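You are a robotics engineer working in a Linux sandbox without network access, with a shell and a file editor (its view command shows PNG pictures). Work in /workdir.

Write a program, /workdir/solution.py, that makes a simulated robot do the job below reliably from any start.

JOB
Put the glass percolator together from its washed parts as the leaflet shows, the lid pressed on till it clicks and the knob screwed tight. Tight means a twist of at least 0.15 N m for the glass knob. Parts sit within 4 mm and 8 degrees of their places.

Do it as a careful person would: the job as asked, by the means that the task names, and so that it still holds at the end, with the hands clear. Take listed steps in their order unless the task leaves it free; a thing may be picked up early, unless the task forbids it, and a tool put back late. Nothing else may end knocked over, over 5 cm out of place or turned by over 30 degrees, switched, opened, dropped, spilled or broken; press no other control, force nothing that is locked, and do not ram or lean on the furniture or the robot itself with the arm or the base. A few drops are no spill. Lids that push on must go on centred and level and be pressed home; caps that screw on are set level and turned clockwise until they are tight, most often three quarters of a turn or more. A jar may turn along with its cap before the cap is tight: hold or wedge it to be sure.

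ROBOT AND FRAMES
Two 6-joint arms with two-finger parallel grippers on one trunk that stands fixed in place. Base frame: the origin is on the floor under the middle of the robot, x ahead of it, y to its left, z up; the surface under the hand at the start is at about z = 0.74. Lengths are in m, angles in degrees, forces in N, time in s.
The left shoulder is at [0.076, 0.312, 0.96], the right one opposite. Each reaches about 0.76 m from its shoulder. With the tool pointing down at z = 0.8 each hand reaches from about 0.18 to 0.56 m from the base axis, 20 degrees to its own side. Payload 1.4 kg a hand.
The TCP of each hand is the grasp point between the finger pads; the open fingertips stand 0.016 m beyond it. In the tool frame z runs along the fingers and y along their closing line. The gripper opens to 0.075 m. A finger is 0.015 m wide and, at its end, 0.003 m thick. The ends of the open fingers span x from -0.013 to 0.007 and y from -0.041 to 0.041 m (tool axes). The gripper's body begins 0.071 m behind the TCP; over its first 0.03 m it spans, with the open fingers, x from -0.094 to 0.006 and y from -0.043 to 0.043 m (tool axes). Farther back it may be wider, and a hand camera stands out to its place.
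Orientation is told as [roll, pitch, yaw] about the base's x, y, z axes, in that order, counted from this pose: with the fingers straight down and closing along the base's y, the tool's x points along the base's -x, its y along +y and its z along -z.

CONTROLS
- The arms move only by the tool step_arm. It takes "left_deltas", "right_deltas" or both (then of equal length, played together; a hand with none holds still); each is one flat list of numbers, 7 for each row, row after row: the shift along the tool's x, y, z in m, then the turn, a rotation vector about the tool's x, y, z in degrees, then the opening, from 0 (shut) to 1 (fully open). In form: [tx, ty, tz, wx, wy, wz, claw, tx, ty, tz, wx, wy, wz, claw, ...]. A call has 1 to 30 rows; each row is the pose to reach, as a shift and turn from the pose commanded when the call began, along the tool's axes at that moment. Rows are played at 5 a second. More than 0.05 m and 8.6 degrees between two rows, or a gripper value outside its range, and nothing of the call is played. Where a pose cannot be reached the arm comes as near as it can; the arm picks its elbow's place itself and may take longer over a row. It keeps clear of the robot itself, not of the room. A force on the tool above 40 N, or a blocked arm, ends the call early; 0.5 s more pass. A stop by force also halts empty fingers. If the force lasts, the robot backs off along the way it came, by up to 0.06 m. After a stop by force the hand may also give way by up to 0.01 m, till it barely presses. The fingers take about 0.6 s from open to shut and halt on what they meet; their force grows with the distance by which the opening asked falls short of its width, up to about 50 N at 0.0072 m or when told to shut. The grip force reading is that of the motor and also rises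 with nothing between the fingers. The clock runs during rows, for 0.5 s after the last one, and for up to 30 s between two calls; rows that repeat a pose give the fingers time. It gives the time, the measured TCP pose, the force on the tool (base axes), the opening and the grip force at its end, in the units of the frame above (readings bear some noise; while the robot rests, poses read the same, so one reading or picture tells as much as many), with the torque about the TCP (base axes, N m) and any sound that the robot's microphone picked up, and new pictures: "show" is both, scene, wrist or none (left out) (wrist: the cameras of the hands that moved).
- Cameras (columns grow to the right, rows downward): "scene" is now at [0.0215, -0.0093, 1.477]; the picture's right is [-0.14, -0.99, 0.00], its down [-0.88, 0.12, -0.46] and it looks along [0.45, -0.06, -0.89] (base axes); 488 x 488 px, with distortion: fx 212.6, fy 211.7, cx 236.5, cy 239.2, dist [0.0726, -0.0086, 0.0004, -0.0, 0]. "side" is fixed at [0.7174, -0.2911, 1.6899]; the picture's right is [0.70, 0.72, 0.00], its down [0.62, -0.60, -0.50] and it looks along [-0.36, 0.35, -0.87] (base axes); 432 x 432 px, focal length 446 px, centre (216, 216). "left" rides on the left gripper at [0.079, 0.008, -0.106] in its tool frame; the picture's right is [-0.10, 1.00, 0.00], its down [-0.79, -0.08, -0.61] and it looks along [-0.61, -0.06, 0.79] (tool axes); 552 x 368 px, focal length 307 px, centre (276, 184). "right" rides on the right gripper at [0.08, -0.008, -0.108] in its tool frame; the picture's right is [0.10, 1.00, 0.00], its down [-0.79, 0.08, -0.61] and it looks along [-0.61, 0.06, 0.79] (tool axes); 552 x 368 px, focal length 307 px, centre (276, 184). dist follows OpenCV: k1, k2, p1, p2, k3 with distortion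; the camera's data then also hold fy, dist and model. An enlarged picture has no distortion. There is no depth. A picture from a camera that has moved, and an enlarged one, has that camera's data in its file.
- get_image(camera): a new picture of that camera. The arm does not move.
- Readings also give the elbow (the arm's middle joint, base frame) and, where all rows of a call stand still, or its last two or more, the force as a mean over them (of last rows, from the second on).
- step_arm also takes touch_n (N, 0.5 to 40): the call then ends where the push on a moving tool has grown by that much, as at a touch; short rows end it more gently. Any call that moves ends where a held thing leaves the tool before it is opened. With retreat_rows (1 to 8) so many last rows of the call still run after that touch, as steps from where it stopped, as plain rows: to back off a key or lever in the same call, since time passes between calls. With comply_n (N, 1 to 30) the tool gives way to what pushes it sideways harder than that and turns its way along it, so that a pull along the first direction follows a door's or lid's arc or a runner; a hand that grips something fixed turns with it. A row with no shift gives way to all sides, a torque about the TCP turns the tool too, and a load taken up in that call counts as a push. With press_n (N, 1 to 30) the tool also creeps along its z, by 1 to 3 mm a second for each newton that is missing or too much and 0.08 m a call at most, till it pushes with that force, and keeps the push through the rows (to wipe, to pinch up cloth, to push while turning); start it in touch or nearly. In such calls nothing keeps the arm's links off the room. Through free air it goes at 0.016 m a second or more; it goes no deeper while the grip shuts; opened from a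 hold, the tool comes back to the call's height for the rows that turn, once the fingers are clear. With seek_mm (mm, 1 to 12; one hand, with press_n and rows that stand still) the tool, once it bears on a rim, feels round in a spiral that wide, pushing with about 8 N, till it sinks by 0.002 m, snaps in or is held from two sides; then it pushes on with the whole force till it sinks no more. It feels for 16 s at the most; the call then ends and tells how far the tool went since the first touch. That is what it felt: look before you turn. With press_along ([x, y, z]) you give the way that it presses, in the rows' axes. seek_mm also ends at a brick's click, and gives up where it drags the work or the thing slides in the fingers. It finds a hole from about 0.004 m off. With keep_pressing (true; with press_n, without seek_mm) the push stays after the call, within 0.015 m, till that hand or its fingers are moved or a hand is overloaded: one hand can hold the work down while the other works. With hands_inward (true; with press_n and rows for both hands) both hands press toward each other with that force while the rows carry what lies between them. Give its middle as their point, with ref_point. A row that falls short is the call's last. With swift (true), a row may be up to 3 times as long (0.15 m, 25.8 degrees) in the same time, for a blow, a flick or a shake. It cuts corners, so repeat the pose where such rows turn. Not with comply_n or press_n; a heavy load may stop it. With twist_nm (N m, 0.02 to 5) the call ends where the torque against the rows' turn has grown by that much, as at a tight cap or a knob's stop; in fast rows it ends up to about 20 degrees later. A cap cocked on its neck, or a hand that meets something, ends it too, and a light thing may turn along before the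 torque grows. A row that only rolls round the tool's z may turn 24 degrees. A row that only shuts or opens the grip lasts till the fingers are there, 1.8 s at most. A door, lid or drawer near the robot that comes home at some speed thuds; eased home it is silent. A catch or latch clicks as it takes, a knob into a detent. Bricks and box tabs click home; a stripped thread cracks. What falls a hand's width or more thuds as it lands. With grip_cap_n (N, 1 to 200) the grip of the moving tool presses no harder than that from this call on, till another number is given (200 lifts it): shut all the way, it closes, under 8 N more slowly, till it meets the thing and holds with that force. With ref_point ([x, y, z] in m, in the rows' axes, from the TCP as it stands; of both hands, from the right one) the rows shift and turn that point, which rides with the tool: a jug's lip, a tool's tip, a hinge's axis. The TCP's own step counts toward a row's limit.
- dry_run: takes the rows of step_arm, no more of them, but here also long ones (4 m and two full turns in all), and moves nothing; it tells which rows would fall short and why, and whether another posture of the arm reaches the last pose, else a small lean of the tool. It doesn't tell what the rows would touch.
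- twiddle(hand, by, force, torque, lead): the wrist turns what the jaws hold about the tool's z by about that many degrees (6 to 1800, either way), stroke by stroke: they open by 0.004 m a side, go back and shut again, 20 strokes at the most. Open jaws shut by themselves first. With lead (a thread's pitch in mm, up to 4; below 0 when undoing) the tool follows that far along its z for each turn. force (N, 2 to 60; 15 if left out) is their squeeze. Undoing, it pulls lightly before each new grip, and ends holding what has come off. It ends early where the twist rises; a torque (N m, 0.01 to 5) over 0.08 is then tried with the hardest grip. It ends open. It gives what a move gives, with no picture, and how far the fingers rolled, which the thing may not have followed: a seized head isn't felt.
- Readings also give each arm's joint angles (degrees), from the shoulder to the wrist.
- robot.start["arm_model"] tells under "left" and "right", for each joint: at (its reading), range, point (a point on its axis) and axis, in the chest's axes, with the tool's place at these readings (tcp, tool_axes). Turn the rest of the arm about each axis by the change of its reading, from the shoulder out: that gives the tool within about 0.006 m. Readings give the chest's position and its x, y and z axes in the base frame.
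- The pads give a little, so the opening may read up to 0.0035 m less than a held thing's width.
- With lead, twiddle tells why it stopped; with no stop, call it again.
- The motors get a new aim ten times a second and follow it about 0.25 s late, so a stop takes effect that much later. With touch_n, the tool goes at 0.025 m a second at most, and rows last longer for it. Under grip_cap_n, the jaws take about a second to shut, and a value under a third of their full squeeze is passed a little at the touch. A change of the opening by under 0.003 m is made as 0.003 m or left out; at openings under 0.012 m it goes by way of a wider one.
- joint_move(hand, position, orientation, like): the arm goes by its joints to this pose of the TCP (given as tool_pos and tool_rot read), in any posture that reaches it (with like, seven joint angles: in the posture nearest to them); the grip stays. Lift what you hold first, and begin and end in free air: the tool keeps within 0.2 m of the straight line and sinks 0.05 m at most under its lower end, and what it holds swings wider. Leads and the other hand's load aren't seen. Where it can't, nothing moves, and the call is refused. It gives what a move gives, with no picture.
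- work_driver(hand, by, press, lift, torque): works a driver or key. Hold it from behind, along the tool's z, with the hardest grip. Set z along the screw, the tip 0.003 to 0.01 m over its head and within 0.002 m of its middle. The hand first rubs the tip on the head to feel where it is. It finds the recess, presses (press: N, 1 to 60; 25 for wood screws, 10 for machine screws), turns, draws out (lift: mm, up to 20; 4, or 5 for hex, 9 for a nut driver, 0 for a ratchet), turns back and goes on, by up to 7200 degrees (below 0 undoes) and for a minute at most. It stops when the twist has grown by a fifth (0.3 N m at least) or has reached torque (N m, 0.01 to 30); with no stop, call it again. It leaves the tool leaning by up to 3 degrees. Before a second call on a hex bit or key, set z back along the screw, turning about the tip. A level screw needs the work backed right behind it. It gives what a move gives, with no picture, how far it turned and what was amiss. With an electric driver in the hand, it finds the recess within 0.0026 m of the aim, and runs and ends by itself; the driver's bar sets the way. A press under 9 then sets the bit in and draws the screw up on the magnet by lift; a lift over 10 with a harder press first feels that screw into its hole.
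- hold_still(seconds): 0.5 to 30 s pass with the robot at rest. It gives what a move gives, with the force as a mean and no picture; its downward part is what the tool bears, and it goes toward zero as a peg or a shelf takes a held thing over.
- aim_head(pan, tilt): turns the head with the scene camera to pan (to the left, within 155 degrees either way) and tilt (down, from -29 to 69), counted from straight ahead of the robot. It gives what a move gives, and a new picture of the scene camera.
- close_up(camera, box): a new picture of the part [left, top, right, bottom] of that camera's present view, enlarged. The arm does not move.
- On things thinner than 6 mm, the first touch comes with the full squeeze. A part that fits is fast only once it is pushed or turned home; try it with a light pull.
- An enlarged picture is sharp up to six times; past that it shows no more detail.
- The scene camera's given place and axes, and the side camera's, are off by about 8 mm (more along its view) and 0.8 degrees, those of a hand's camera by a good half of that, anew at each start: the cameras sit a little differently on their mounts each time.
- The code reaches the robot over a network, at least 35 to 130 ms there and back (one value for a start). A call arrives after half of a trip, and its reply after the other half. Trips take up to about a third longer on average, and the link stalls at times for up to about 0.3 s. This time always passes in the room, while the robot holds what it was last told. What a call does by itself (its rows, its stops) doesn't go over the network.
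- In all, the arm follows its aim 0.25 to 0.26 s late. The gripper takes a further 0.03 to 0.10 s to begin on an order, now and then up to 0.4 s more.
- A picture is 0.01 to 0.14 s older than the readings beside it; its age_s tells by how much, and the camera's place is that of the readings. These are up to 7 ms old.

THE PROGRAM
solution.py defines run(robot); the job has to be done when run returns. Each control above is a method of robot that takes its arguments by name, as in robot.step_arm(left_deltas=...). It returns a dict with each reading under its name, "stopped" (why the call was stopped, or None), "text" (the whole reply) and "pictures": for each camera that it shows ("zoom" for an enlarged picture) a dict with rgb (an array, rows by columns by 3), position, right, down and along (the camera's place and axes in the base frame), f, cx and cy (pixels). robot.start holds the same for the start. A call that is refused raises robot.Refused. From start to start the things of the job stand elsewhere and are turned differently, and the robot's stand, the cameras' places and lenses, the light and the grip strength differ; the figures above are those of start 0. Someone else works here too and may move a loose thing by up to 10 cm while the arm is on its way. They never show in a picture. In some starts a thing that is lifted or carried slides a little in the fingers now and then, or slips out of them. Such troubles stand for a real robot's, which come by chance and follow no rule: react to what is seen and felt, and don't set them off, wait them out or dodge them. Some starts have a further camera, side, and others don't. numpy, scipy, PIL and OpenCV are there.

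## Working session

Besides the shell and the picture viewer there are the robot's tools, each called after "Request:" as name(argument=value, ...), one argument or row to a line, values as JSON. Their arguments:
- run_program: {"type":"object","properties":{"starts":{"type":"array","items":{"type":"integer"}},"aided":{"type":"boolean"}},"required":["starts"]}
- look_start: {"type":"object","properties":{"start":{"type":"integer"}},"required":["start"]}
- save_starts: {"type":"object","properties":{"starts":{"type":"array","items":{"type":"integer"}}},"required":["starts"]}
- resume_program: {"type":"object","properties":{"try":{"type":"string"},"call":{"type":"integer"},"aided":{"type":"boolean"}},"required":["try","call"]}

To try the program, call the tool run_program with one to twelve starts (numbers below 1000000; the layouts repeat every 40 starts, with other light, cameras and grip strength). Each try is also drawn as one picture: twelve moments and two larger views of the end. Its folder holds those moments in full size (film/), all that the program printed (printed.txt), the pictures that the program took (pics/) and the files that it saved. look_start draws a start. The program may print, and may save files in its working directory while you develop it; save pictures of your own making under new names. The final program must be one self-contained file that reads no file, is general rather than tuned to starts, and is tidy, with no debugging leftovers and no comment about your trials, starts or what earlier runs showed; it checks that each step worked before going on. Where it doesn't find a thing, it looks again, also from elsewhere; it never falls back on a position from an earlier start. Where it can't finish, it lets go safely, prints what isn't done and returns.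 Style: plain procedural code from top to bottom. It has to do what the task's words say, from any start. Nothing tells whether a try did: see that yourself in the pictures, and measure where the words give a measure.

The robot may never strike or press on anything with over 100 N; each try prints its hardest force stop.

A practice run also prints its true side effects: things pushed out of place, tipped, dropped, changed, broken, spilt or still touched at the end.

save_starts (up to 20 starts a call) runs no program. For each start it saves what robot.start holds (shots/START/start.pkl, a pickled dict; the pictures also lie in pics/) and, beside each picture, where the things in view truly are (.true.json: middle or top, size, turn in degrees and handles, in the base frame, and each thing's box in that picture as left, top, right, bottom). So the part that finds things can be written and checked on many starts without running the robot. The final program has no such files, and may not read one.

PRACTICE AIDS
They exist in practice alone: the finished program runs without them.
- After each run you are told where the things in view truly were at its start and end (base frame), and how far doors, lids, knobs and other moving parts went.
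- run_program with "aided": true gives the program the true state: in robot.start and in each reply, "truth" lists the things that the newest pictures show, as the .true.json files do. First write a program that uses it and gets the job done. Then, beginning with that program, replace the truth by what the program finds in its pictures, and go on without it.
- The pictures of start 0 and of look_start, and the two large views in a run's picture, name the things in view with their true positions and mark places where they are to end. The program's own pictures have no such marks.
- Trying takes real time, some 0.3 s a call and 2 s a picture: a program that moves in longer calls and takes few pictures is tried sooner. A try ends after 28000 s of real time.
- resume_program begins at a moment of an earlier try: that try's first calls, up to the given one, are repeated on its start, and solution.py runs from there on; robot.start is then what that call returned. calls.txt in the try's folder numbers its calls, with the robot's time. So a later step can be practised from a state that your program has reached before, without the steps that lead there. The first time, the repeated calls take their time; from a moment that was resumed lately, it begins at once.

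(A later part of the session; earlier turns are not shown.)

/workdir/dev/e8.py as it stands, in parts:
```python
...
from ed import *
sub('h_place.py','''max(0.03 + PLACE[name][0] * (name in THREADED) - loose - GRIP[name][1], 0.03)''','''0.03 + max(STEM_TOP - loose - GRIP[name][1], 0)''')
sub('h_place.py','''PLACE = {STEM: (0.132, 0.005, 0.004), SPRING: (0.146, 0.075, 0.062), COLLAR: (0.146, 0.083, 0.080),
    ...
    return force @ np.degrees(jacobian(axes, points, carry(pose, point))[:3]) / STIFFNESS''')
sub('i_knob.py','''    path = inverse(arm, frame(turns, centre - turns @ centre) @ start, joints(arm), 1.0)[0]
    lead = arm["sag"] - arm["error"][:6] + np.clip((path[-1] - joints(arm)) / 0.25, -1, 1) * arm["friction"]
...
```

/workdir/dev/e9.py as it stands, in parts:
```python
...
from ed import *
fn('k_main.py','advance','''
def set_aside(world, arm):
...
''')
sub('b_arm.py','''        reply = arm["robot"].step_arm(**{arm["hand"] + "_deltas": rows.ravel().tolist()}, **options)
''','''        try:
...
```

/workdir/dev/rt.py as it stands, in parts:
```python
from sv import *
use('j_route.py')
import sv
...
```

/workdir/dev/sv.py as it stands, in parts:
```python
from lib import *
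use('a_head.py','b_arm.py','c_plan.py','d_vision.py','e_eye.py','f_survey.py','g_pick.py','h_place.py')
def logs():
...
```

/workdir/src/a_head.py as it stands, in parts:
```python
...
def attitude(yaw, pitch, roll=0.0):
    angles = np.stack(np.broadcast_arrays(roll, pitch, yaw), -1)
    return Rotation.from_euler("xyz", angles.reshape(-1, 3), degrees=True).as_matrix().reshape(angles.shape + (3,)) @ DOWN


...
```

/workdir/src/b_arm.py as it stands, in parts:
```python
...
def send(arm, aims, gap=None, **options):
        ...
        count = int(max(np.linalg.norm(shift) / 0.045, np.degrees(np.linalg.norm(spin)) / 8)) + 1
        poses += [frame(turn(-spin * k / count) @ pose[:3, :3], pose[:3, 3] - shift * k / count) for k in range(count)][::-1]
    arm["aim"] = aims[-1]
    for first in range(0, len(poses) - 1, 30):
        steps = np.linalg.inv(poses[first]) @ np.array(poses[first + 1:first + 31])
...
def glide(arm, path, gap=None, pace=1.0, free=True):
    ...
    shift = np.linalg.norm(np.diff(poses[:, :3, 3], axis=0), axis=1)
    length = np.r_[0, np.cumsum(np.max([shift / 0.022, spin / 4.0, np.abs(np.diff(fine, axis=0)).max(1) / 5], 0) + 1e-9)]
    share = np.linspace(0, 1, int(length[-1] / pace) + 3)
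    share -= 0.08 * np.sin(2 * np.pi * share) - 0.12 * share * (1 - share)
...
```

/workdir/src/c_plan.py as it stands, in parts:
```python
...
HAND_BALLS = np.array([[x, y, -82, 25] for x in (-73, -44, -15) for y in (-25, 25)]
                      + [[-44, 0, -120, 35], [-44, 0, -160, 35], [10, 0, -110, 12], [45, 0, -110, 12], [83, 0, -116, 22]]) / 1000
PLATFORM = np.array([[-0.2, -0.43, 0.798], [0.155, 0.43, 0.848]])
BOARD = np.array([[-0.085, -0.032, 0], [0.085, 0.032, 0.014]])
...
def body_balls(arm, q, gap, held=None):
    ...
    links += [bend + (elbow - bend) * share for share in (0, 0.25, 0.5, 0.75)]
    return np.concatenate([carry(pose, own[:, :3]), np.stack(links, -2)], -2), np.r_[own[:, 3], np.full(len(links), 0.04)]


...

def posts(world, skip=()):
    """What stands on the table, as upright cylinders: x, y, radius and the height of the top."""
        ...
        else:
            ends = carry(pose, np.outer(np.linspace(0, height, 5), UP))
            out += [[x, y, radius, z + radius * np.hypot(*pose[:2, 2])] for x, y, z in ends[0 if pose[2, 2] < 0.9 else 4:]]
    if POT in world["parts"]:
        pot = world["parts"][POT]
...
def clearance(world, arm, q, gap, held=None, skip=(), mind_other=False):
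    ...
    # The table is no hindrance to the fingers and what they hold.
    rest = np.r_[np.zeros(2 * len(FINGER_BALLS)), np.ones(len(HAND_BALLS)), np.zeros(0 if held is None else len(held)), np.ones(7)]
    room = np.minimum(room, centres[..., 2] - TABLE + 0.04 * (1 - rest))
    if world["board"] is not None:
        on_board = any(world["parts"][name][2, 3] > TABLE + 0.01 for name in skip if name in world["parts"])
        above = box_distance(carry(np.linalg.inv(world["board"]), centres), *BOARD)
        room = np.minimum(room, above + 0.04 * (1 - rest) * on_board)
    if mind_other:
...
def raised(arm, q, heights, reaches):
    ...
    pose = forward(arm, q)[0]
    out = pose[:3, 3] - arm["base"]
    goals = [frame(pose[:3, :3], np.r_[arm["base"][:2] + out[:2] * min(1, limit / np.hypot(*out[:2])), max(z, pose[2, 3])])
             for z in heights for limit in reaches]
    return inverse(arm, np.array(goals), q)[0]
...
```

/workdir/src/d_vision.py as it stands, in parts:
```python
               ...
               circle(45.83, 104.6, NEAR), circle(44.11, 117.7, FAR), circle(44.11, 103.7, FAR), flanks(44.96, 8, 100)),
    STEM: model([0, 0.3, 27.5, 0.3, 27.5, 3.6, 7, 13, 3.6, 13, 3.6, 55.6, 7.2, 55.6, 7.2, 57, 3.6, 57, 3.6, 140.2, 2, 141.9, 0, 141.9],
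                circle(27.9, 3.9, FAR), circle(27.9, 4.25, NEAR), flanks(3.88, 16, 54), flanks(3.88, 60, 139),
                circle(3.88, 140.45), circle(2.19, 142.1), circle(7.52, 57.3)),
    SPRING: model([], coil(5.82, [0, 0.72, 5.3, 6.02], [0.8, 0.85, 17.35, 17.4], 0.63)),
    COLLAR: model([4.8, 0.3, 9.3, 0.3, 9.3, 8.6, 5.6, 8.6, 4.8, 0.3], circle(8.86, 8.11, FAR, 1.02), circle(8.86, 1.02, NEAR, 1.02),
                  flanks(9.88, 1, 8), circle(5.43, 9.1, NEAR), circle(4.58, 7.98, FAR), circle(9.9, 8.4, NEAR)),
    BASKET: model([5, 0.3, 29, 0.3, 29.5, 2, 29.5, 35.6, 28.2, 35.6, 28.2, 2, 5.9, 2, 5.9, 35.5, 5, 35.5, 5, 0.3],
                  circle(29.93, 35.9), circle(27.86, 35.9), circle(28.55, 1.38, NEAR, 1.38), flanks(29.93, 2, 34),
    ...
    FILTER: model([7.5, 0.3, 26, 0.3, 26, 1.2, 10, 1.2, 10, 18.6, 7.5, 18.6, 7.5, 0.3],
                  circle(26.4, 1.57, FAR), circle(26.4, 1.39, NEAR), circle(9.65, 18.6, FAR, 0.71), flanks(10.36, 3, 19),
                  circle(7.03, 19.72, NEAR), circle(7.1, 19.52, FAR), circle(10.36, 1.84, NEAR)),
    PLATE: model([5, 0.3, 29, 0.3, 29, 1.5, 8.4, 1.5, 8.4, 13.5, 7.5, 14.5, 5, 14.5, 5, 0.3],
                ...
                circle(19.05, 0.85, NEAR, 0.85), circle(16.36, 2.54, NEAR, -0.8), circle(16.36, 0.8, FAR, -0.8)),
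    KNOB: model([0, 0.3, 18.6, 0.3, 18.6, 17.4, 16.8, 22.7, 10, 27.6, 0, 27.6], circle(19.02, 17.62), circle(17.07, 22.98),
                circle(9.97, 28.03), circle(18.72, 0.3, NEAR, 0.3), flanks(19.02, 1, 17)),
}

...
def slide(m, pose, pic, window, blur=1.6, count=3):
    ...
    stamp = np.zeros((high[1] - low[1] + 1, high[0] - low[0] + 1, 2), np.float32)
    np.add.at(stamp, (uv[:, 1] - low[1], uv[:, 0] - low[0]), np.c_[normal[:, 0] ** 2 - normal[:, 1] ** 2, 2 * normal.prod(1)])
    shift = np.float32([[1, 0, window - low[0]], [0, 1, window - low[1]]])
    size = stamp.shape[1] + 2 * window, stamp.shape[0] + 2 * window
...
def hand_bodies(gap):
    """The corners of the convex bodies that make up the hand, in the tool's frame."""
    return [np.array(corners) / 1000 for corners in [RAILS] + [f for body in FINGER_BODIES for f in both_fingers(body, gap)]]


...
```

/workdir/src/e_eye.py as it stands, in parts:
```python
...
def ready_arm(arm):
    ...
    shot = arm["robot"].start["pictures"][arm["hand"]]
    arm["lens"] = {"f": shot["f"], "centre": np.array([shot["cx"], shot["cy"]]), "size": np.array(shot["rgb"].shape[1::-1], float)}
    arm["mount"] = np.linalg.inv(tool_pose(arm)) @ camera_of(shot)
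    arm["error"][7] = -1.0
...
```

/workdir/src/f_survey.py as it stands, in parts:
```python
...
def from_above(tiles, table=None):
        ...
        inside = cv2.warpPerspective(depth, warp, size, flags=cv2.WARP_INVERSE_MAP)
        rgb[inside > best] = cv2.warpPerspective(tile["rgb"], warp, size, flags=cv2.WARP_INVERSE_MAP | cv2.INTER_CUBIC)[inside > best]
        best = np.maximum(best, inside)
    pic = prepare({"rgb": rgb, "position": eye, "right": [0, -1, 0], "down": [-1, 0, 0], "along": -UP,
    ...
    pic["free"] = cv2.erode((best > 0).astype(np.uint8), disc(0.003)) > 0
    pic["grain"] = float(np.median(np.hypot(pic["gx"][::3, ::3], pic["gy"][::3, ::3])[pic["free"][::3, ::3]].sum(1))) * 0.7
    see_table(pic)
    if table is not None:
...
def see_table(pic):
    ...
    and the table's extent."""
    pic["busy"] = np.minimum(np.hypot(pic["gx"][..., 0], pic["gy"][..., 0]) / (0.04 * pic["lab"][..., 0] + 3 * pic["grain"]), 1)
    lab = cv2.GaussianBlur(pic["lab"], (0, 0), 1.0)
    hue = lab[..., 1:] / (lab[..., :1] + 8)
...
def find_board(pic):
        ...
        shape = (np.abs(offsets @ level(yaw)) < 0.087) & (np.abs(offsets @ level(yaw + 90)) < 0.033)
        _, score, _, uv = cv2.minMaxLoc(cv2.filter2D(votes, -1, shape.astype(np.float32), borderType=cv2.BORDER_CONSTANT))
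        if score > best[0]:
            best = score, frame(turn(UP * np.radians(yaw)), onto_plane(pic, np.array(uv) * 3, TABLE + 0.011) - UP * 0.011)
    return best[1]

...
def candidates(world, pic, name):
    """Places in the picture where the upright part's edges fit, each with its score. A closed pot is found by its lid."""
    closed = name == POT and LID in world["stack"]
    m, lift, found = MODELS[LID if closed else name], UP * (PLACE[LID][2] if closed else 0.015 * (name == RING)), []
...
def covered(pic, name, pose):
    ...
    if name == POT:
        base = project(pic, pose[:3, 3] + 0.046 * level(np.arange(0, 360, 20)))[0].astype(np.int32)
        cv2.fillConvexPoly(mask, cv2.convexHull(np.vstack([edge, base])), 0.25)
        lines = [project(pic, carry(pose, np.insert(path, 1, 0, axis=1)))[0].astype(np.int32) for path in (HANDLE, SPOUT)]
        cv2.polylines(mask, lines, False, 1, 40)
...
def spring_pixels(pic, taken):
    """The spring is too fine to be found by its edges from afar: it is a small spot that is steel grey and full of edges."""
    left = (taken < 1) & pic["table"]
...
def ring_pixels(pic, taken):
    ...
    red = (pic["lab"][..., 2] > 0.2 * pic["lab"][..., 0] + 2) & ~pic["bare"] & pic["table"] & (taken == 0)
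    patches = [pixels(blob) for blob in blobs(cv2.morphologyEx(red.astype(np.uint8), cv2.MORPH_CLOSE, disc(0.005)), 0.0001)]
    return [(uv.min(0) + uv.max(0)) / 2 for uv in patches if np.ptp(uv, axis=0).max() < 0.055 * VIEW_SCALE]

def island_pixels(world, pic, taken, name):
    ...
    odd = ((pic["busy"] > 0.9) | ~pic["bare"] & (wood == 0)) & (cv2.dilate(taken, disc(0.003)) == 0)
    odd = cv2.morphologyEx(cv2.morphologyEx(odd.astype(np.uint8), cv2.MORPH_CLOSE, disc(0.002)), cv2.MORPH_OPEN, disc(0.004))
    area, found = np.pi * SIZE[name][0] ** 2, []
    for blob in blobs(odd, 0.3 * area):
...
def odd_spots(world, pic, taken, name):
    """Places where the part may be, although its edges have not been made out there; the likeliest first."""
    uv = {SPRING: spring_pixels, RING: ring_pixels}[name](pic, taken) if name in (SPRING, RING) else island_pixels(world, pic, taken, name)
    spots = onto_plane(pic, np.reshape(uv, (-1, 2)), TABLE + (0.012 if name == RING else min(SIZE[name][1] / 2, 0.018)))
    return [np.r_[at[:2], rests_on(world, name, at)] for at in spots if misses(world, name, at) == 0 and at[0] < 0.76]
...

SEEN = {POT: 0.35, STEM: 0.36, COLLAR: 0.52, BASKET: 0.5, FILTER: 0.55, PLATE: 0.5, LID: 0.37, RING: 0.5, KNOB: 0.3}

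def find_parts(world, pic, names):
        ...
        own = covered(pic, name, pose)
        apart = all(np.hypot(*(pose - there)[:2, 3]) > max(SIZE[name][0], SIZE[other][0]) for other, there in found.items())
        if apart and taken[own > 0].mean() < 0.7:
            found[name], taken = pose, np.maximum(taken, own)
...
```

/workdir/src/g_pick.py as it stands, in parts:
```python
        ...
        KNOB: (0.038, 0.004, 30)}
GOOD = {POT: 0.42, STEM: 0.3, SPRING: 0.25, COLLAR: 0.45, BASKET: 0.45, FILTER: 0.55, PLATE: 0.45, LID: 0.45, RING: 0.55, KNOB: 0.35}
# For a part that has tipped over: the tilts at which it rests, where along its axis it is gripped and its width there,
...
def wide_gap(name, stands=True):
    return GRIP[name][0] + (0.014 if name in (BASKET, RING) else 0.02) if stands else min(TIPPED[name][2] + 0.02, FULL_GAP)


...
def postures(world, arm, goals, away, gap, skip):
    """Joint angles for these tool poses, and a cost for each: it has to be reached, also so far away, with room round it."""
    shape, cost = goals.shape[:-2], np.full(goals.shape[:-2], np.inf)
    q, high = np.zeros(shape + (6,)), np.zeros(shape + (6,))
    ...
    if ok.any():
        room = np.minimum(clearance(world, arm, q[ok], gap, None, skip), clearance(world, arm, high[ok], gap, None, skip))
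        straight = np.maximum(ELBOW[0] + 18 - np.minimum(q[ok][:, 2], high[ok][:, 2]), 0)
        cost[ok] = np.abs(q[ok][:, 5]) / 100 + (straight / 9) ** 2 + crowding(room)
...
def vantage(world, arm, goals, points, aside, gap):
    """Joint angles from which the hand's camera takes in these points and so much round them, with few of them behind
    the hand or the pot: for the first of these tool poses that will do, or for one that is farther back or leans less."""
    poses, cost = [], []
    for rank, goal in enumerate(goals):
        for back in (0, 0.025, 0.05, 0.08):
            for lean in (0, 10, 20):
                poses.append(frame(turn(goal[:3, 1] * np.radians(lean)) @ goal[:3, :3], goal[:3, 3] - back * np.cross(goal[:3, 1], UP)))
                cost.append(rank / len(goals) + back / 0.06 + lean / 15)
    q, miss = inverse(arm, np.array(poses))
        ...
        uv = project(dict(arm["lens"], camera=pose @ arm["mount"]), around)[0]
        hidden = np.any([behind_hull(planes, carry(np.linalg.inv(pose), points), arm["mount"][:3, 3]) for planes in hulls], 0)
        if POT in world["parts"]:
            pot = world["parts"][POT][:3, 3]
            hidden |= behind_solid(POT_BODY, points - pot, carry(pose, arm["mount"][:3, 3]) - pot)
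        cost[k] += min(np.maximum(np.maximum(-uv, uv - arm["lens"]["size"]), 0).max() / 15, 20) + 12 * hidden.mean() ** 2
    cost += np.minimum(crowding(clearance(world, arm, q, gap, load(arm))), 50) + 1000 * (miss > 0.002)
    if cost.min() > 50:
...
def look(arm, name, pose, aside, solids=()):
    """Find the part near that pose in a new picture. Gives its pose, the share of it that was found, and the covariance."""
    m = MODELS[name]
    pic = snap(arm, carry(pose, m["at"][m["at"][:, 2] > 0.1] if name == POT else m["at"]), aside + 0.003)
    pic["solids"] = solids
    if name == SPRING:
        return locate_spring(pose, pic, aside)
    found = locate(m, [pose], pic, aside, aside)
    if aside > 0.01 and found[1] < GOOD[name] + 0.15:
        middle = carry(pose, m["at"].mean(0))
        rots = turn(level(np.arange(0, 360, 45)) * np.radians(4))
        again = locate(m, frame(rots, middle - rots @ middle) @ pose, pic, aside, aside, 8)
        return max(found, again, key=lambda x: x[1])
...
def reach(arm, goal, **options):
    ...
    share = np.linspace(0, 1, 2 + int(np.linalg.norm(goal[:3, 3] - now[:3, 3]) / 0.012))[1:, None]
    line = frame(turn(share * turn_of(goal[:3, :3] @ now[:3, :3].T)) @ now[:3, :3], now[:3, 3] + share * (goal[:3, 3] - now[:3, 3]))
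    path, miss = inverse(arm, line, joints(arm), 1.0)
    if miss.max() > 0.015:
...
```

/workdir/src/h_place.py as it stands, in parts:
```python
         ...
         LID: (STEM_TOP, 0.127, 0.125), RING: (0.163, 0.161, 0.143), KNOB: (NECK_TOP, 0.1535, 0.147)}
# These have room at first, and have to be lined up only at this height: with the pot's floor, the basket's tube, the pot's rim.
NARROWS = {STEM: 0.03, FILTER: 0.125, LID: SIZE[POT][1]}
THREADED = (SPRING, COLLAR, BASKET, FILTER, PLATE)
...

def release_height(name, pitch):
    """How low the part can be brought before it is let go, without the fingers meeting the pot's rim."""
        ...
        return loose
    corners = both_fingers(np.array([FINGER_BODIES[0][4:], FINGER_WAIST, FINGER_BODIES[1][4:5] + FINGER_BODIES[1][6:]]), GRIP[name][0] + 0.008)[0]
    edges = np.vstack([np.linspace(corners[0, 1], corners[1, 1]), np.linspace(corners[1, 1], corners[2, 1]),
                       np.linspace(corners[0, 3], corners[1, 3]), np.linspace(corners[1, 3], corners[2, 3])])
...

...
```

```bash
cd /workdir; cat > tmp/wrap.py <<'E'
import sys,re; sys.path.insert(0,'dev')
from ed import *
sub('a_head.py','''    return Rotation.from_euler("xyz", angles.reshape(-1, 3), degrees=True).as_matrix().reshape(angles.shape + (3,)) @ DOWN
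''','''    rots = Rotation.from_euler("xyz", angles.reshape(-1, 3), degrees=True).as_matrix()
    return rots.reshape(angles.shape + (3,)) @ DOWN
''')
sub('b_arm.py','''        poses += [frame(turn(-spin * k / count) @ pose[:3, :3], pose[:3, 3] - shift * k / count) for k in range(count)][::-1]
''','''        poses += [frame(turn(-spin * k / count) @ pose[:3, :3], pose[:3, 3] - shift * k / count)
                  for k in reversed(range(count))]
''')
sub('b_arm.py','''    length = np.r_[0, np.cumsum(np.max([shift / 0.022, spin / 4.0, np.abs(np.diff(fine, axis=0)).max(1) / 5], 0) + 1e-9)]
''','''    swept = np.abs(np.diff(fine, axis=0)).max(1)
    length = np.r_[0, np.cumsum(np.max([shift / 0.022, spin / 4.0, swept / 5], 0) + 1e-9)]
''')
sub('c_plan.py','''                      + [[-44, 0, -120, 35], [-44, 0, -160, 35], [10, 0, -110, 12], [45, 0, -110, 12], [83, 0, -116, 22]]) / 1000
''','''                      + [[-44, 0, -120, 35], [-44, 0, -160, 35]]
                      + [[10, 0, -110, 12], [45, 0, -110, 12], [83, 0, -116, 22]]) / 1000
''')
sub('c_plan.py','''    return np.concatenate([carry(pose, own[:, :3]), np.stack(links, -2)], -2), np.r_[own[:, 3], np.full(len(links), 0.04)]
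''','''    centres = np.concatenate([carry(pose, own[:, :3]), np.stack(links, -2)], -2)
    return centres, np.r_[own[:, 3], np.full(len(links), 0.04)]
''')
sub('c_plan.py','''            ends = carry(pose, np.outer(np.linspace(0, height, 5), UP))
            out += [[x, y, radius, z + radius * np.hypot(*pose[:2, 2])] for x, y, z in ends[0 if pose[2, 2] < 0.9 else 4:]]
''','''            ends = carry(pose, np.outer(np.linspace(0, height, 5), UP))[0 if pose[2, 2] < 0.9 else 4:]
            out += [[x, y, radius, z + radius * np.hypot(*pose[:2, 2])] for x, y, z in ends]
''')
sub('c_plan.py','''    rest = np.r_[np.zeros(2 * len(FINGER_BALLS)), np.ones(len(HAND_BALLS)), np.zeros(0 if held is None else len(held)), np.ones(7)]
    room = np.minimum(room, centres[..., 2] - TABLE + 0.04 * (1 - rest))
''','''    excused = np.repeat([0.04, 0, 0.04, 0], [2 * len(FINGER_BALLS), len(HAND_BALLS), 0 if held is None else len(held), 7])
    room = np.minimum(room, centres[..., 2] - TABLE + excused)
'''.replace("    excused = np.repeat([0.04, 0, 0.04, 0], [2 * len(FINGER_BALLS), len(HAND_BALLS), 0 if held is None else len(held), 7])\n",
"    counts = 2 * len(FINGER_BALLS), len(HAND_BALLS), 0 if held is None else len(held), 7\n    excused = np.repeat([0.04, 0, 0.04, 0], counts)\n"))
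sub('c_plan.py','above + 0.04 * (1 - rest) * on_board','above + excused * on_board')
sub('c_plan.py','''    out = pose[:3, 3] - arm["base"]
    goals = [frame(pose[:3, :3], np.r_[arm["base"][:2] + out[:2] * min(1, limit / np.hypot(*out[:2])), max(z, pose[2, 3])])
''','''    out = pose[:2, 3] - arm["base"][:2]
    goals = [frame(pose[:3, :3], np.r_[arm["base"][:2] + out * min(1, limit / np.hypot(*out)), max(z, pose[2, 3])])
''')
sub('d_vision.py','''3.6, 57, 3.6, 140.2, 2, 141.9, 0, 141.9],
''','''3.6, 57,
                 3.6, 140.2, 2, 141.9, 0, 141.9],
''')
sub('d_vision.py','''4.8, 0.3], circle(8.86, 8.11, FAR, 1.02), circle(8.86, 1.02, NEAR, 1.02),
                  flanks(9.88, 1, 8), circle(5.43''','''4.8, 0.3],
                  circle(8.86, 8.11, FAR, 1.02), circle(8.86, 1.02, NEAR, 1.02), flanks(9.88, 1, 8),
                  circle(5.43''')
sub('d_vision.py','''circle(9.65, 18.6, FAR, 0.71), flanks(10.36, 3, 19),
                  circle(7.03''','''circle(9.65, 18.6, FAR, 0.71),
                  flanks(10.36, 3, 19), circle(7.03''')
sub('d_vision.py','''0, 27.6], circle(19.02, 17.62), circle(17.07, 22.98),
                circle(9.97, 28.03), circle(18.72''','''0, 27.6],
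                circle(19.02, 17.62), circle(17.07, 22.98), circle(9.97, 28.03),
                circle(18.72''')
sub('d_vision.py','''    np.add.at(stamp, (uv[:, 1] - low[1], uv[:, 0] - low[0]), np.c_[normal[:, 0] ** 2 - normal[:, 1] ** 2, 2 * normal.prod(1)])
''','''    doubled = np.c_[normal[:, 0] ** 2 - normal[:, 1] ** 2, 2 * normal.prod(1)]
    np.add.at(stamp, (uv[:, 1] - low[1], uv[:, 0] - low[0]), doubled)
''')
sub('d_vision.py','''    return [np.array(corners) / 1000 for corners in [RAILS] + [f for body in FINGER_BODIES for f in both_fingers(body, gap)]]
''','''    fingers = [finger for body in FINGER_BODIES for finger in both_fingers(body, gap)]
    return [np.array(corners) / 1000 for corners in [RAILS] + fingers]
''')
sub('e_eye.py','''shot["cy"]]), "size"''','''shot["cy"]]),
                   "size"''')
sub('f_survey.py','''        rgb[inside > best] = cv2.warpPerspective(tile["rgb"], warp, size, flags=cv2.WARP_INVERSE_MAP | cv2.INTER_CUBIC)[inside > best]
''','''        warped = cv2.warpPerspective(tile["rgb"], warp, size, flags=cv2.WARP_INVERSE_MAP | cv2.INTER_CUBIC)
        rgb[inside > best] = warped[inside > best]
''')
sub('f_survey.py','''    pic["grain"] = float(np.median(np.hypot(pic["gx"][::3, ::3], pic["gy"][::3, ::3])[pic["free"][::3, ::3]].sum(1))) * 0.7
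''','''    slopes = np.hypot(pic["gx"][::3, ::3], pic["gy"][::3, ::3])[pic["free"][::3, ::3]]
    pic["grain"] = float(np.median(slopes.sum(1))) * 0.7
''')
sub('f_survey.py','''    pic["busy"] = np.minimum(np.hypot(pic["gx"][..., 0], pic["gy"][..., 0]) / (0.04 * pic["lab"][..., 0] + 3 * pic["grain"]), 1)
''','''    slope = np.hypot(pic["gx"][..., 0], pic["gy"][..., 0])
    pic["busy"] = np.minimum(slope / (0.04 * pic["lab"][..., 0] + 3 * pic["grain"]), 1)
''')
sub('f_survey.py','''        _, score, _, uv = cv2.minMaxLoc(cv2.filter2D(votes, -1, shape.astype(np.float32), borderType=cv2.BORDER_CONSTANT))
''','''        match = cv2.filter2D(votes, -1, shape.astype(np.float32), borderType=cv2.BORDER_CONSTANT)
        _, score, _, uv = cv2.minMaxLoc(match)
''')
sub('f_survey.py','''            best = score, frame(turn(UP * np.radians(yaw)), onto_plane(pic, np.array(uv) * 3, TABLE + 0.011) - UP * 0.011)
''','''            middle = onto_plane(pic, np.array(uv) * 3, TABLE + 0.011) - UP * 0.011
            best = score, frame(turn(UP * np.radians(yaw)), middle)
''')
sub('f_survey.py','each with its score. A closed pot','each with its score.\n    A closed pot')
sub('f_survey.py','''[0].astype(np.int32) for path in (HANDLE, SPOUT)]''','''[0].astype(np.int32)
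                 for path in (HANDLE, SPOUT)]''')
sub('f_survey.py','it is a small spot that is steel grey and full of edges.','it is a small, steel-grey spot full of edges.')
sub('f_survey.py','''    patches = [pixels(blob) for blob in blobs(cv2.morphologyEx(red.astype(np.uint8), cv2.MORPH_CLOSE, disc(0.005)), 0.0001)]
''','''    red = cv2.morphologyEx(red.astype(np.uint8), cv2.MORPH_CLOSE, disc(0.005))
    patches = [pixels(blob) for blob in blobs(red, 0.0001)]
''')
sub('f_survey.py','''    odd = cv2.morphologyEx(cv2.morphologyEx(odd.astype(np.uint8), cv2.MORPH_CLOSE, disc(0.002)), cv2.MORPH_OPEN, disc(0.004))
''','''    odd = cv2.morphologyEx(odd.astype(np.uint8), cv2.MORPH_CLOSE, disc(0.002))
    odd = cv2.morphologyEx(odd, cv2.MORPH_OPEN, disc(0.004))
''')
sub('f_survey.py','''    uv = {SPRING: spring_pixels, RING: ring_pixels}[name](pic, taken) if name in (SPRING, RING) else island_pixels(world, pic, taken, name)
''','''    if name == SPRING:
        uv = spring_pixels(pic, taken)
    elif name == RING:
        uv = ring_pixels(pic, taken)
    else:
        uv = island_pixels(world, pic, taken, name)
''')
sub('f_survey.py','SIZE[other][0]) for other, there in found.items())','SIZE[other][0])\n                    for other, there in found.items())')
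sub('g_pick.py','GOOD = {POT: 0.42, STEM: 0.3, SPRING: 0.25, COLLAR: 0.45, BASKET: 0.45, FILTER: 0.55, PLATE: 0.45, LID: 0.45, RING: 0.55, KNOB: 0.35}',
"# The share of its edges that a hand's camera has to find for the part to count as seen.\nGOOD = {POT: 0.42, STEM: 0.3, SPRING: 0.25, COLLAR: 0.45, BASKET: 0.45, FILTER: 0.55, PLATE: 0.45, LID: 0.45,\n        RING: 0.55, KNOB: 0.35}")
sub('f_survey.py','SEEN = {',"# The share of its edges that the head camera has to find for the part to count as seen.\nSEEN = {")
sub('g_pick.py','''    return GRIP[name][0] + (0.014 if name in (BASKET, RING) else 0.02) if stands else min(TIPPED[name][2] + 0.02, FULL_GAP)
''','''    if stands:
        return GRIP[name][0] + (0.014 if name in (BASKET, RING) else 0.02)
    return min(TIPPED[name][2] + 0.02, FULL_GAP)
''')
sub('g_pick.py','and a cost for each: it has to be reached','and a cost for each:\n    it has to be reached')
sub('g_pick.py','''        room = np.minimum(clearance(world, arm, q[ok], gap, None, skip), clearance(world, arm, high[ok], gap, None, skip))
''','''        room = np.minimum(*(clearance(world, arm, each[ok], gap, None, skip) for each in (q, high)))
''')
sub('g_pick.py','''    """Joint angles from which the hand's camera takes in these points and so much round them, with few of them behind
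    the hand or the pot: for the first of these tool poses that will do, or for one that is farther back or leans less."""
''','''    """Joint angles from which the hand's camera takes in these points and so much round them, with few of them
    behind the hand or the pot: for the first of these tool poses that will do, or for one that is farther back
    or leans less."""
''')
sub('g_pick.py','''                poses.append(frame(turn(goal[:3, 1] * np.radians(lean)) @ goal[:3, :3], goal[:3, 3] - back * np.cross(goal[:3, 1], UP)))
''','''                rot = turn(goal[:3, 1] * np.radians(lean)) @ goal[:3, :3]
                poses.append(frame(rot, goal[:3, 3] - back * np.cross(goal[:3, 1], UP)))
''')
sub('g_pick.py','''        hidden = np.any([behind_hull(planes, carry(np.linalg.inv(pose), points), arm["mount"][:3, 3]) for planes in hulls], 0)
''','''        in_tool = carry(np.linalg.inv(pose), points)
        hidden = np.any([behind_hull(planes, in_tool, arm["mount"][:3, 3]) for planes in hulls], 0)
''')
sub('g_pick.py','''        cost[k] += min(np.maximum(np.maximum(-uv, uv - arm["lens"]["size"]), 0).max() / 15, 20) + 12 * hidden.mean() ** 2
''','''        outside = np.maximum(np.maximum(-uv, uv - arm["lens"]["size"]), 0).max()
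        cost[k] += min(outside / 15, 20) + 12 * hidden.mean() ** 2
''')
sub('g_pick.py','in a new picture. Gives its pose, the share','in a new picture.\n    Gives its pose, the share')
sub('g_pick.py','''    line = frame(turn(share * turn_of(goal[:3, :3] @ now[:3, :3].T)) @ now[:3, :3], now[:3, 3] + share * (goal[:3, 3] - now[:3, 3]))
''','''    rots = turn(share * turn_of(goal[:3, :3] @ now[:3, :3].T)) @ now[:3, :3]
    line = frame(rots, now[:3, 3] + share * (goal[:3, 3] - now[:3, 3]))
''')
sub('h_place.py',"only at this height: with the pot's floor, the basket's tube, the pot's rim.","only at this height:\n# with the pot's floor, the basket's tube and the pot's rim.")
sub('h_place.py','''    corners = both_fingers(np.array([FINGER_BODIES[0][4:], FINGER_WAIST, FINGER_BODIES[1][4:5] + FINGER_BODIES[1][6:]]), GRIP[name][0] + 0.008)[0]
''','''    sections = np.array([FINGER_BODIES[0][4:], FINGER_WAIST, FINGER_BODIES[1][4:5] + FINGER_BODIES[1][6:]])
    corners = both_fingers(sections, GRIP[name][0] + 0.008)[0]
''')
fn('h_place.py','stack_solids','''def stack_solids(world, names):
    """These parts as things that hide what is behind them, as far as they are in the pot. The spring hides nothing."""
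    poses = {POT: np.eye(4), **world["stack"]}
    return [(MODELS[name]["profile"], world["parts"][POT] @ pose) for name, pose in poses.items()
            if name in names and name != SPRING]
''')
fn('h_place.py','held_solid','''def held_solid(arm):
    if arm["held"] in (None, SPRING):
        return []
    return [(MODELS[arm["held"]]["profile"], tool_pose(arm) @ arm["grasp"])]
''')
sub('h_place.py','''held_solid(arm) + [(MODELS[part]["profile"], known @ pose) for part, pose in world["stack"].items() if part in (RING, KNOB)]''','held_solid(arm) + stack_solids(world, (RING, KNOB))')
sub('h_place.py','stack_solids(world, pot, name)','stack_solids(world, set(SIZE) - {name})')
sub('h_place.py','stack_solids(world, world["parts"][POT], RING)','stack_solids(world, set(SIZE) - {RING})')
sub('h_place.py','or up to so much above it. Gives the share','or up to so much above it.\n    Gives the share')
sub('h_place.py','''    pose, score, _ = max((fit(m, guess, [pic], slack, pot @ upright(UP * PLACE[name][2]) if above == 0 else guess) for guess in guesses),
                         key=lambda x: x[1])
''','''    prior = pot @ upright(UP * PLACE[name][2]) if above == 0 else None
    pose, score, _ = max((fit(m, guess, [pic], slack, prior) for guess in guesses), key=lambda x: x[1])
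''')
sub('h_place.py','''    seat = PLACE[name][2]
    score = see_stacked(world, arm, name, (0.0015, 0.0015, 0.004, 3, 3, 20 if name == SPRING else 0.01), STEM_TOP - seat + 0.004)
''','''    seat, slack = PLACE[name][2], (0.0015, 0.0015, 0.004, 3, 3, 20 if name == SPRING else 0.01)
    score = see_stacked(world, arm, name, slack, STEM_TOP - seat + 0.004)
''')
sub('h_place.py','''    if score > GOOD[name] + 0.1 * (name == SPRING) and world["stack"][name][2, 3] > max(seat + 0.004, release_height(name, pitch) - 0.003):
''','''    hangs = world["stack"][name][2, 3] > max(seat + 0.004, release_height(name, pitch) - 0.003)
    if hangs and score > GOOD[name] + 0.1 * (name == SPRING):
''')
sub('h_place.py','a few newtons at most. Did it get there?','a few newtons at most.\n    Gives whether it got there.')
sub('h_place.py',"as nearly as they can. Gives the tool's turn.","as nearly as they can.\n    Gives the tool's turn.")
sub('h_place.py','''        loose = NECK_TOP + (tool_pose(arm) @ arm["grasp"])[2, 3] - carry(tool_pose(arm), FINGER_OUTLINE / 1000)[:, 2].min()
''','''        fingertip = carry(tool_pose(arm), FINGER_OUTLINE / 1000)[:, 2].min()
        loose = NECK_TOP + (tool_pose(arm) @ arm["grasp"])[2, 3] - fingertip
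''')
sub('i_knob.py','''    glide(arm, inverse(arm, grip_pose(KNOB, world["parts"][POT][:3, 3] + UP * (height + 0.003), yaws, pitch), joints(arm), 1.0)[0], pace=0.8)
''','''    poses = grip_pose(KNOB, pot_axis(world, height + 0.003), yaws, pitch)
    glide(arm, inverse(arm, poses, joints(arm), 1.0)[0], pace=0.8)
''')
sub('i_knob.py','''        if len(stiff) > 3 and np.mean(stiff[-3:]) > TIGHT + 0.05 or len(stiff) > 9 and np.mean(np.sort(stiff)[-4:]) > TIGHT:
            return True
''','''        if len(stiff) > 3 and np.mean(stiff[-3:]) > TIGHT + 0.05:
            return True
        if len(stiff) > 9 and np.mean(np.sort(stiff)[-4:]) > TIGHT:
            return True
''')
sub('j_route.py','''    costs = {hand: np.array([best_place(world, arm, name, pitch)[1] for pitch in PLACE_PITCHES]) + slant_cost(PLACE_PITCHES)
''','''    costs = {hand: np.array([best_place(world, arm, name, pitch)[1] + slant_cost(pitch) for pitch in PLACE_PITCHES])
''')
sub('j_route.py',"at the best of these places, and that place with the hand's yaw","at the best of these places,\n    and that place with the hand's yaw")
sub('j_route.py','''Gives for each way the arm, its yaws and their costs at each
    pitch, the pitches at which the part is then to be set down, and the cost of its being still askew there.''','''Gives for each way the arm, its yaws and their costs
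    at each pitch, the pitches at which the part is then to be set down, and the cost of its being still askew there.''')
sub('j_route.py','''    laid = np.array([resting(name, spot, heading(pose[:3, 2]) + by, angle_between(pose[:3, 2], UP)) for spot, by in zip(spots, turns)])
''','''    top, tilt = heading(pose[:3, 2]), angle_between(pose[:3, 2], UP)
    laid = np.array([resting(name, spot, top + by, tilt) for spot, by in zip(spots, turns)])
''')
sub('j_route.py','''    room = room_on_table(world, name, (top * [1, 1, 0] + UP * TABLE + np.linspace(0, shifts, 8)).reshape(-1, 3)).reshape(8, -1)
''','''    ways = top * [1, 1, 0] + UP * TABLE + np.linspace(0, shifts, 8)
    room = room_on_table(world, name, ways.reshape(-1, 3)).reshape(8, -1)
''')
sub('j_route.py','''            cost = postures(world, arm, shifted(goals, np.vstack([0 * UP, shifts])[:, None]), 0.04 * UP, 0.0, (name,))[1]
''','''            ends = shifted(goals, np.vstack([0 * UP, shifts])[:, None])
            cost = postures(world, arm, ends, 0.04 * UP, 0.0, (name,))[1]
''')
sub('j_route.py','''    travel(world, arm, vantage(world, arm, [above], carry(pose, MODELS[name]["at"][::9]), unsure(arm, pose[:3, 3]) / 2, 0.002), 0.002)
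''','''    points = carry(pose, MODELS[name]["at"][::9])
    travel(world, arm, vantage(world, arm, [above], points, unsure(arm, pose[:3, 3]) / 2, 0.002), 0.002)
''')
sub('j_route.py','''    best = min(moves_tipped(world, name) if tipped else moves_standing(world, name), key=lambda x: x[0], default=[np.inf])
''','''    moves = moves_tipped(world, name) if tipped else moves_standing(world, name)
    best = min(moves, key=lambda x: x[0], default=[np.inf])
''')
sub('k_main.py','''        yield from_above([snap(arm, points, 0.03) for points in (corners[:4], corners[2:], corners + [0.13, 0, 0])], table)
''','''        tiles = [snap(arm, points, 0.03) for points in (corners[:4], corners[2:], corners + [0.13, 0, 0])]
        yield from_above(tiles, table)
''')
# pot_axis
sub('h_place.py','def release_height(','''def pot_axis(world, height=0.0):
    """The point on the pot's axis at that height above its foot."""
    return world["parts"][POT][:3, 3] + UP * height


def release_height(''')
for f in ('h_place.py','i_knob.py','k_main.py','g_pick.py'):
    p='src/'+f; s=open(p).read()
    keep='return world["parts"][POT][:3, 3] + UP * height'; s=s.replace(keep,'@@@')
    s=re.sub(r'world\["parts"\]\[POT\]\[:3, 3\] \+ UP \* \(((?:[^()]|\([^()]*\))*)\)',r'pot_axis(world, \1)',s)
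    s=re.sub(r'world\["parts"\]\[POT\]\[:3, 3\] \+ UP \* ((?:SIZE|PLACE)\[\w+\]\[\d\]|[\d.]+|height)',r'pot_axis(world, \1)',s)
    s=s.replace('world["parts"][POT][:3, 3]','pot_axis(world)').replace('@@@',keep)
    open(p,'w').write(s)
E
python3 tmp/wrap.py; python3 dev/final.py tmp/f1.py; grep -n pot_axis src/*.py | cut -c1-170;  awk 'length>120 && !/^ *note\(/ {print FILENAME":"FNR": "$0}' src/[a-w]_*.py | sed 's/^src.//'
```

```text
unused top ['run']
2342 lines; over 130: 0 over 120: 0
src/g_pick.py:115:            pot = pot_axis(world)
src/h_place.py:19:def pot_axis(world, height=0.0):
src/h_place.py:39:    pot = pot_axis(world)
src/h_place.py:83:    top = pot_axis(world, SIZE[POT][1])
src/h_place.py:220:    pot, m = pot_axis(world), MODELS[RING]
src/h_place.py:236:    pot = pot_axis(world)
src/h_place.py:253:    pot = pot_axis(world)
src/h_place.py:257:    start, pot = start + pot_axis(world) - pot, pot_axis(world)
src/h_place.py:271:    pot = pot_axis(world)
src/h_place.py:285:            travel(world, arm, inverse(arm, frame(rot, pot_axis(world, 0.19) - rot @ TIP))[0], 0.05)
src/h_place.py:330:    above = pot_axis(world, entry + 0.025)
src/i_knob.py:25:    poses = grip_pose(KNOB, pot_axis(world, height + 0.003), yaws, pitch)
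src/i_knob.py:28:    at = pot_axis(world, height)
src/i_knob.py:40:    at, strokes = pot_axis(world, PLACE[KNOB][1]), []
src/i_knob.py:85:    at = pot_axis(world, PLACE[KNOB][1])
src/i_knob.py:88:        reach(arm, grip_pose(KNOB, pot_axis(world, PLACE[KNOB][1] + height), (first + last) / 2, pitch), pace=0.5)
src/k_main.py:33:        middle = pot_axis(world) * [1.26, 1.26, 1]
src/k_main.py:68:    come_to_pot(world, arm, [frame(attitude(*viewpoint(world, arm, name)), pot_axis(world, 0.21))], 0.05)
```

```bash
cd /workdir; python3 - <<'E'
import sys; sys.path.insert(0,'dev')
from ed import *
fn('h_place.py','pot_axis','')
sub('c_plan.py','def posts(','''def pot_axis(world, height=0.0):
    """The point on the pot's axis at that height above its foot."""
    return world["parts"][POT][:3, 3] + UP * height


def posts(''')
sub('k_main.py','''        except Trouble as trouble:
            print("%s: %s" % (name, trouble))''','''        except (Trouble, ValueError, world["robot"].Refused) as trouble:
            print("%s: %s" % (name, trouble))''')
sub('k_main.py','''        except Trouble as trouble:
            print("while clearing''','''        except (Trouble, ValueError, world["robot"].Refused) as trouble:
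            print("while clearing''')
E
python3 dev/final.py tmp/f1.py; echo > src/y_t.py; cat dev/b.sh; dev/b.sh x_dev.py y_t.py; python3 -c "import ast;ast.parse(open('solution.py').read())"; cd dev; timeout 300 python3 t2.py 5 6; ls ../runs | awk -F_start '{print $2}' | sort -n | uniq | tr '\n' ' '; df -h /workdir | tail -1
```

```text
unused top ['run']
2342 lines; over 130: 0 over 120: 0
#!/bin/bash
cd /workdir; dev/build.sh $(cd src; ls [a-w]_*.py) "$@"
18 knob at [0.5  0.01] yaw -161 tilt 180: r-46(2)36>r-10(10)-10>r-46(2)36>r-22(0) 17s
 8 collar at [ 0.38 -0.44] yaw -162 tilt 90: r-46(3)36>r-22(1) 4s
10 spring at [ 0.45 -0.25] yaw -23 tilt 90: r-46(5)36>l-28(1) 2s
27 collar at [0.53 0.33] yaw -39 tilt 90: l-46(3)36>r-22(0) 4s
27 filter at [ 0.46 -0.42] yaw 20 tilt 131: r-22(12)-22>r36(4)-46>r-22(0) 8s
25 collar at [ 0.52 -0.42] yaw 65 tilt 90: r36(3)-46>l-22(1) 6s
0 1 2 3 4 5 6 7 8 9 10 11 12 13 14 15 16 17 18 19 20 21 22 23 24 25 26 27 41 42 45 46 48 50 52 55 59 60 62 63 65 66 /dev/vda        252G   12G   70G  15% /
```

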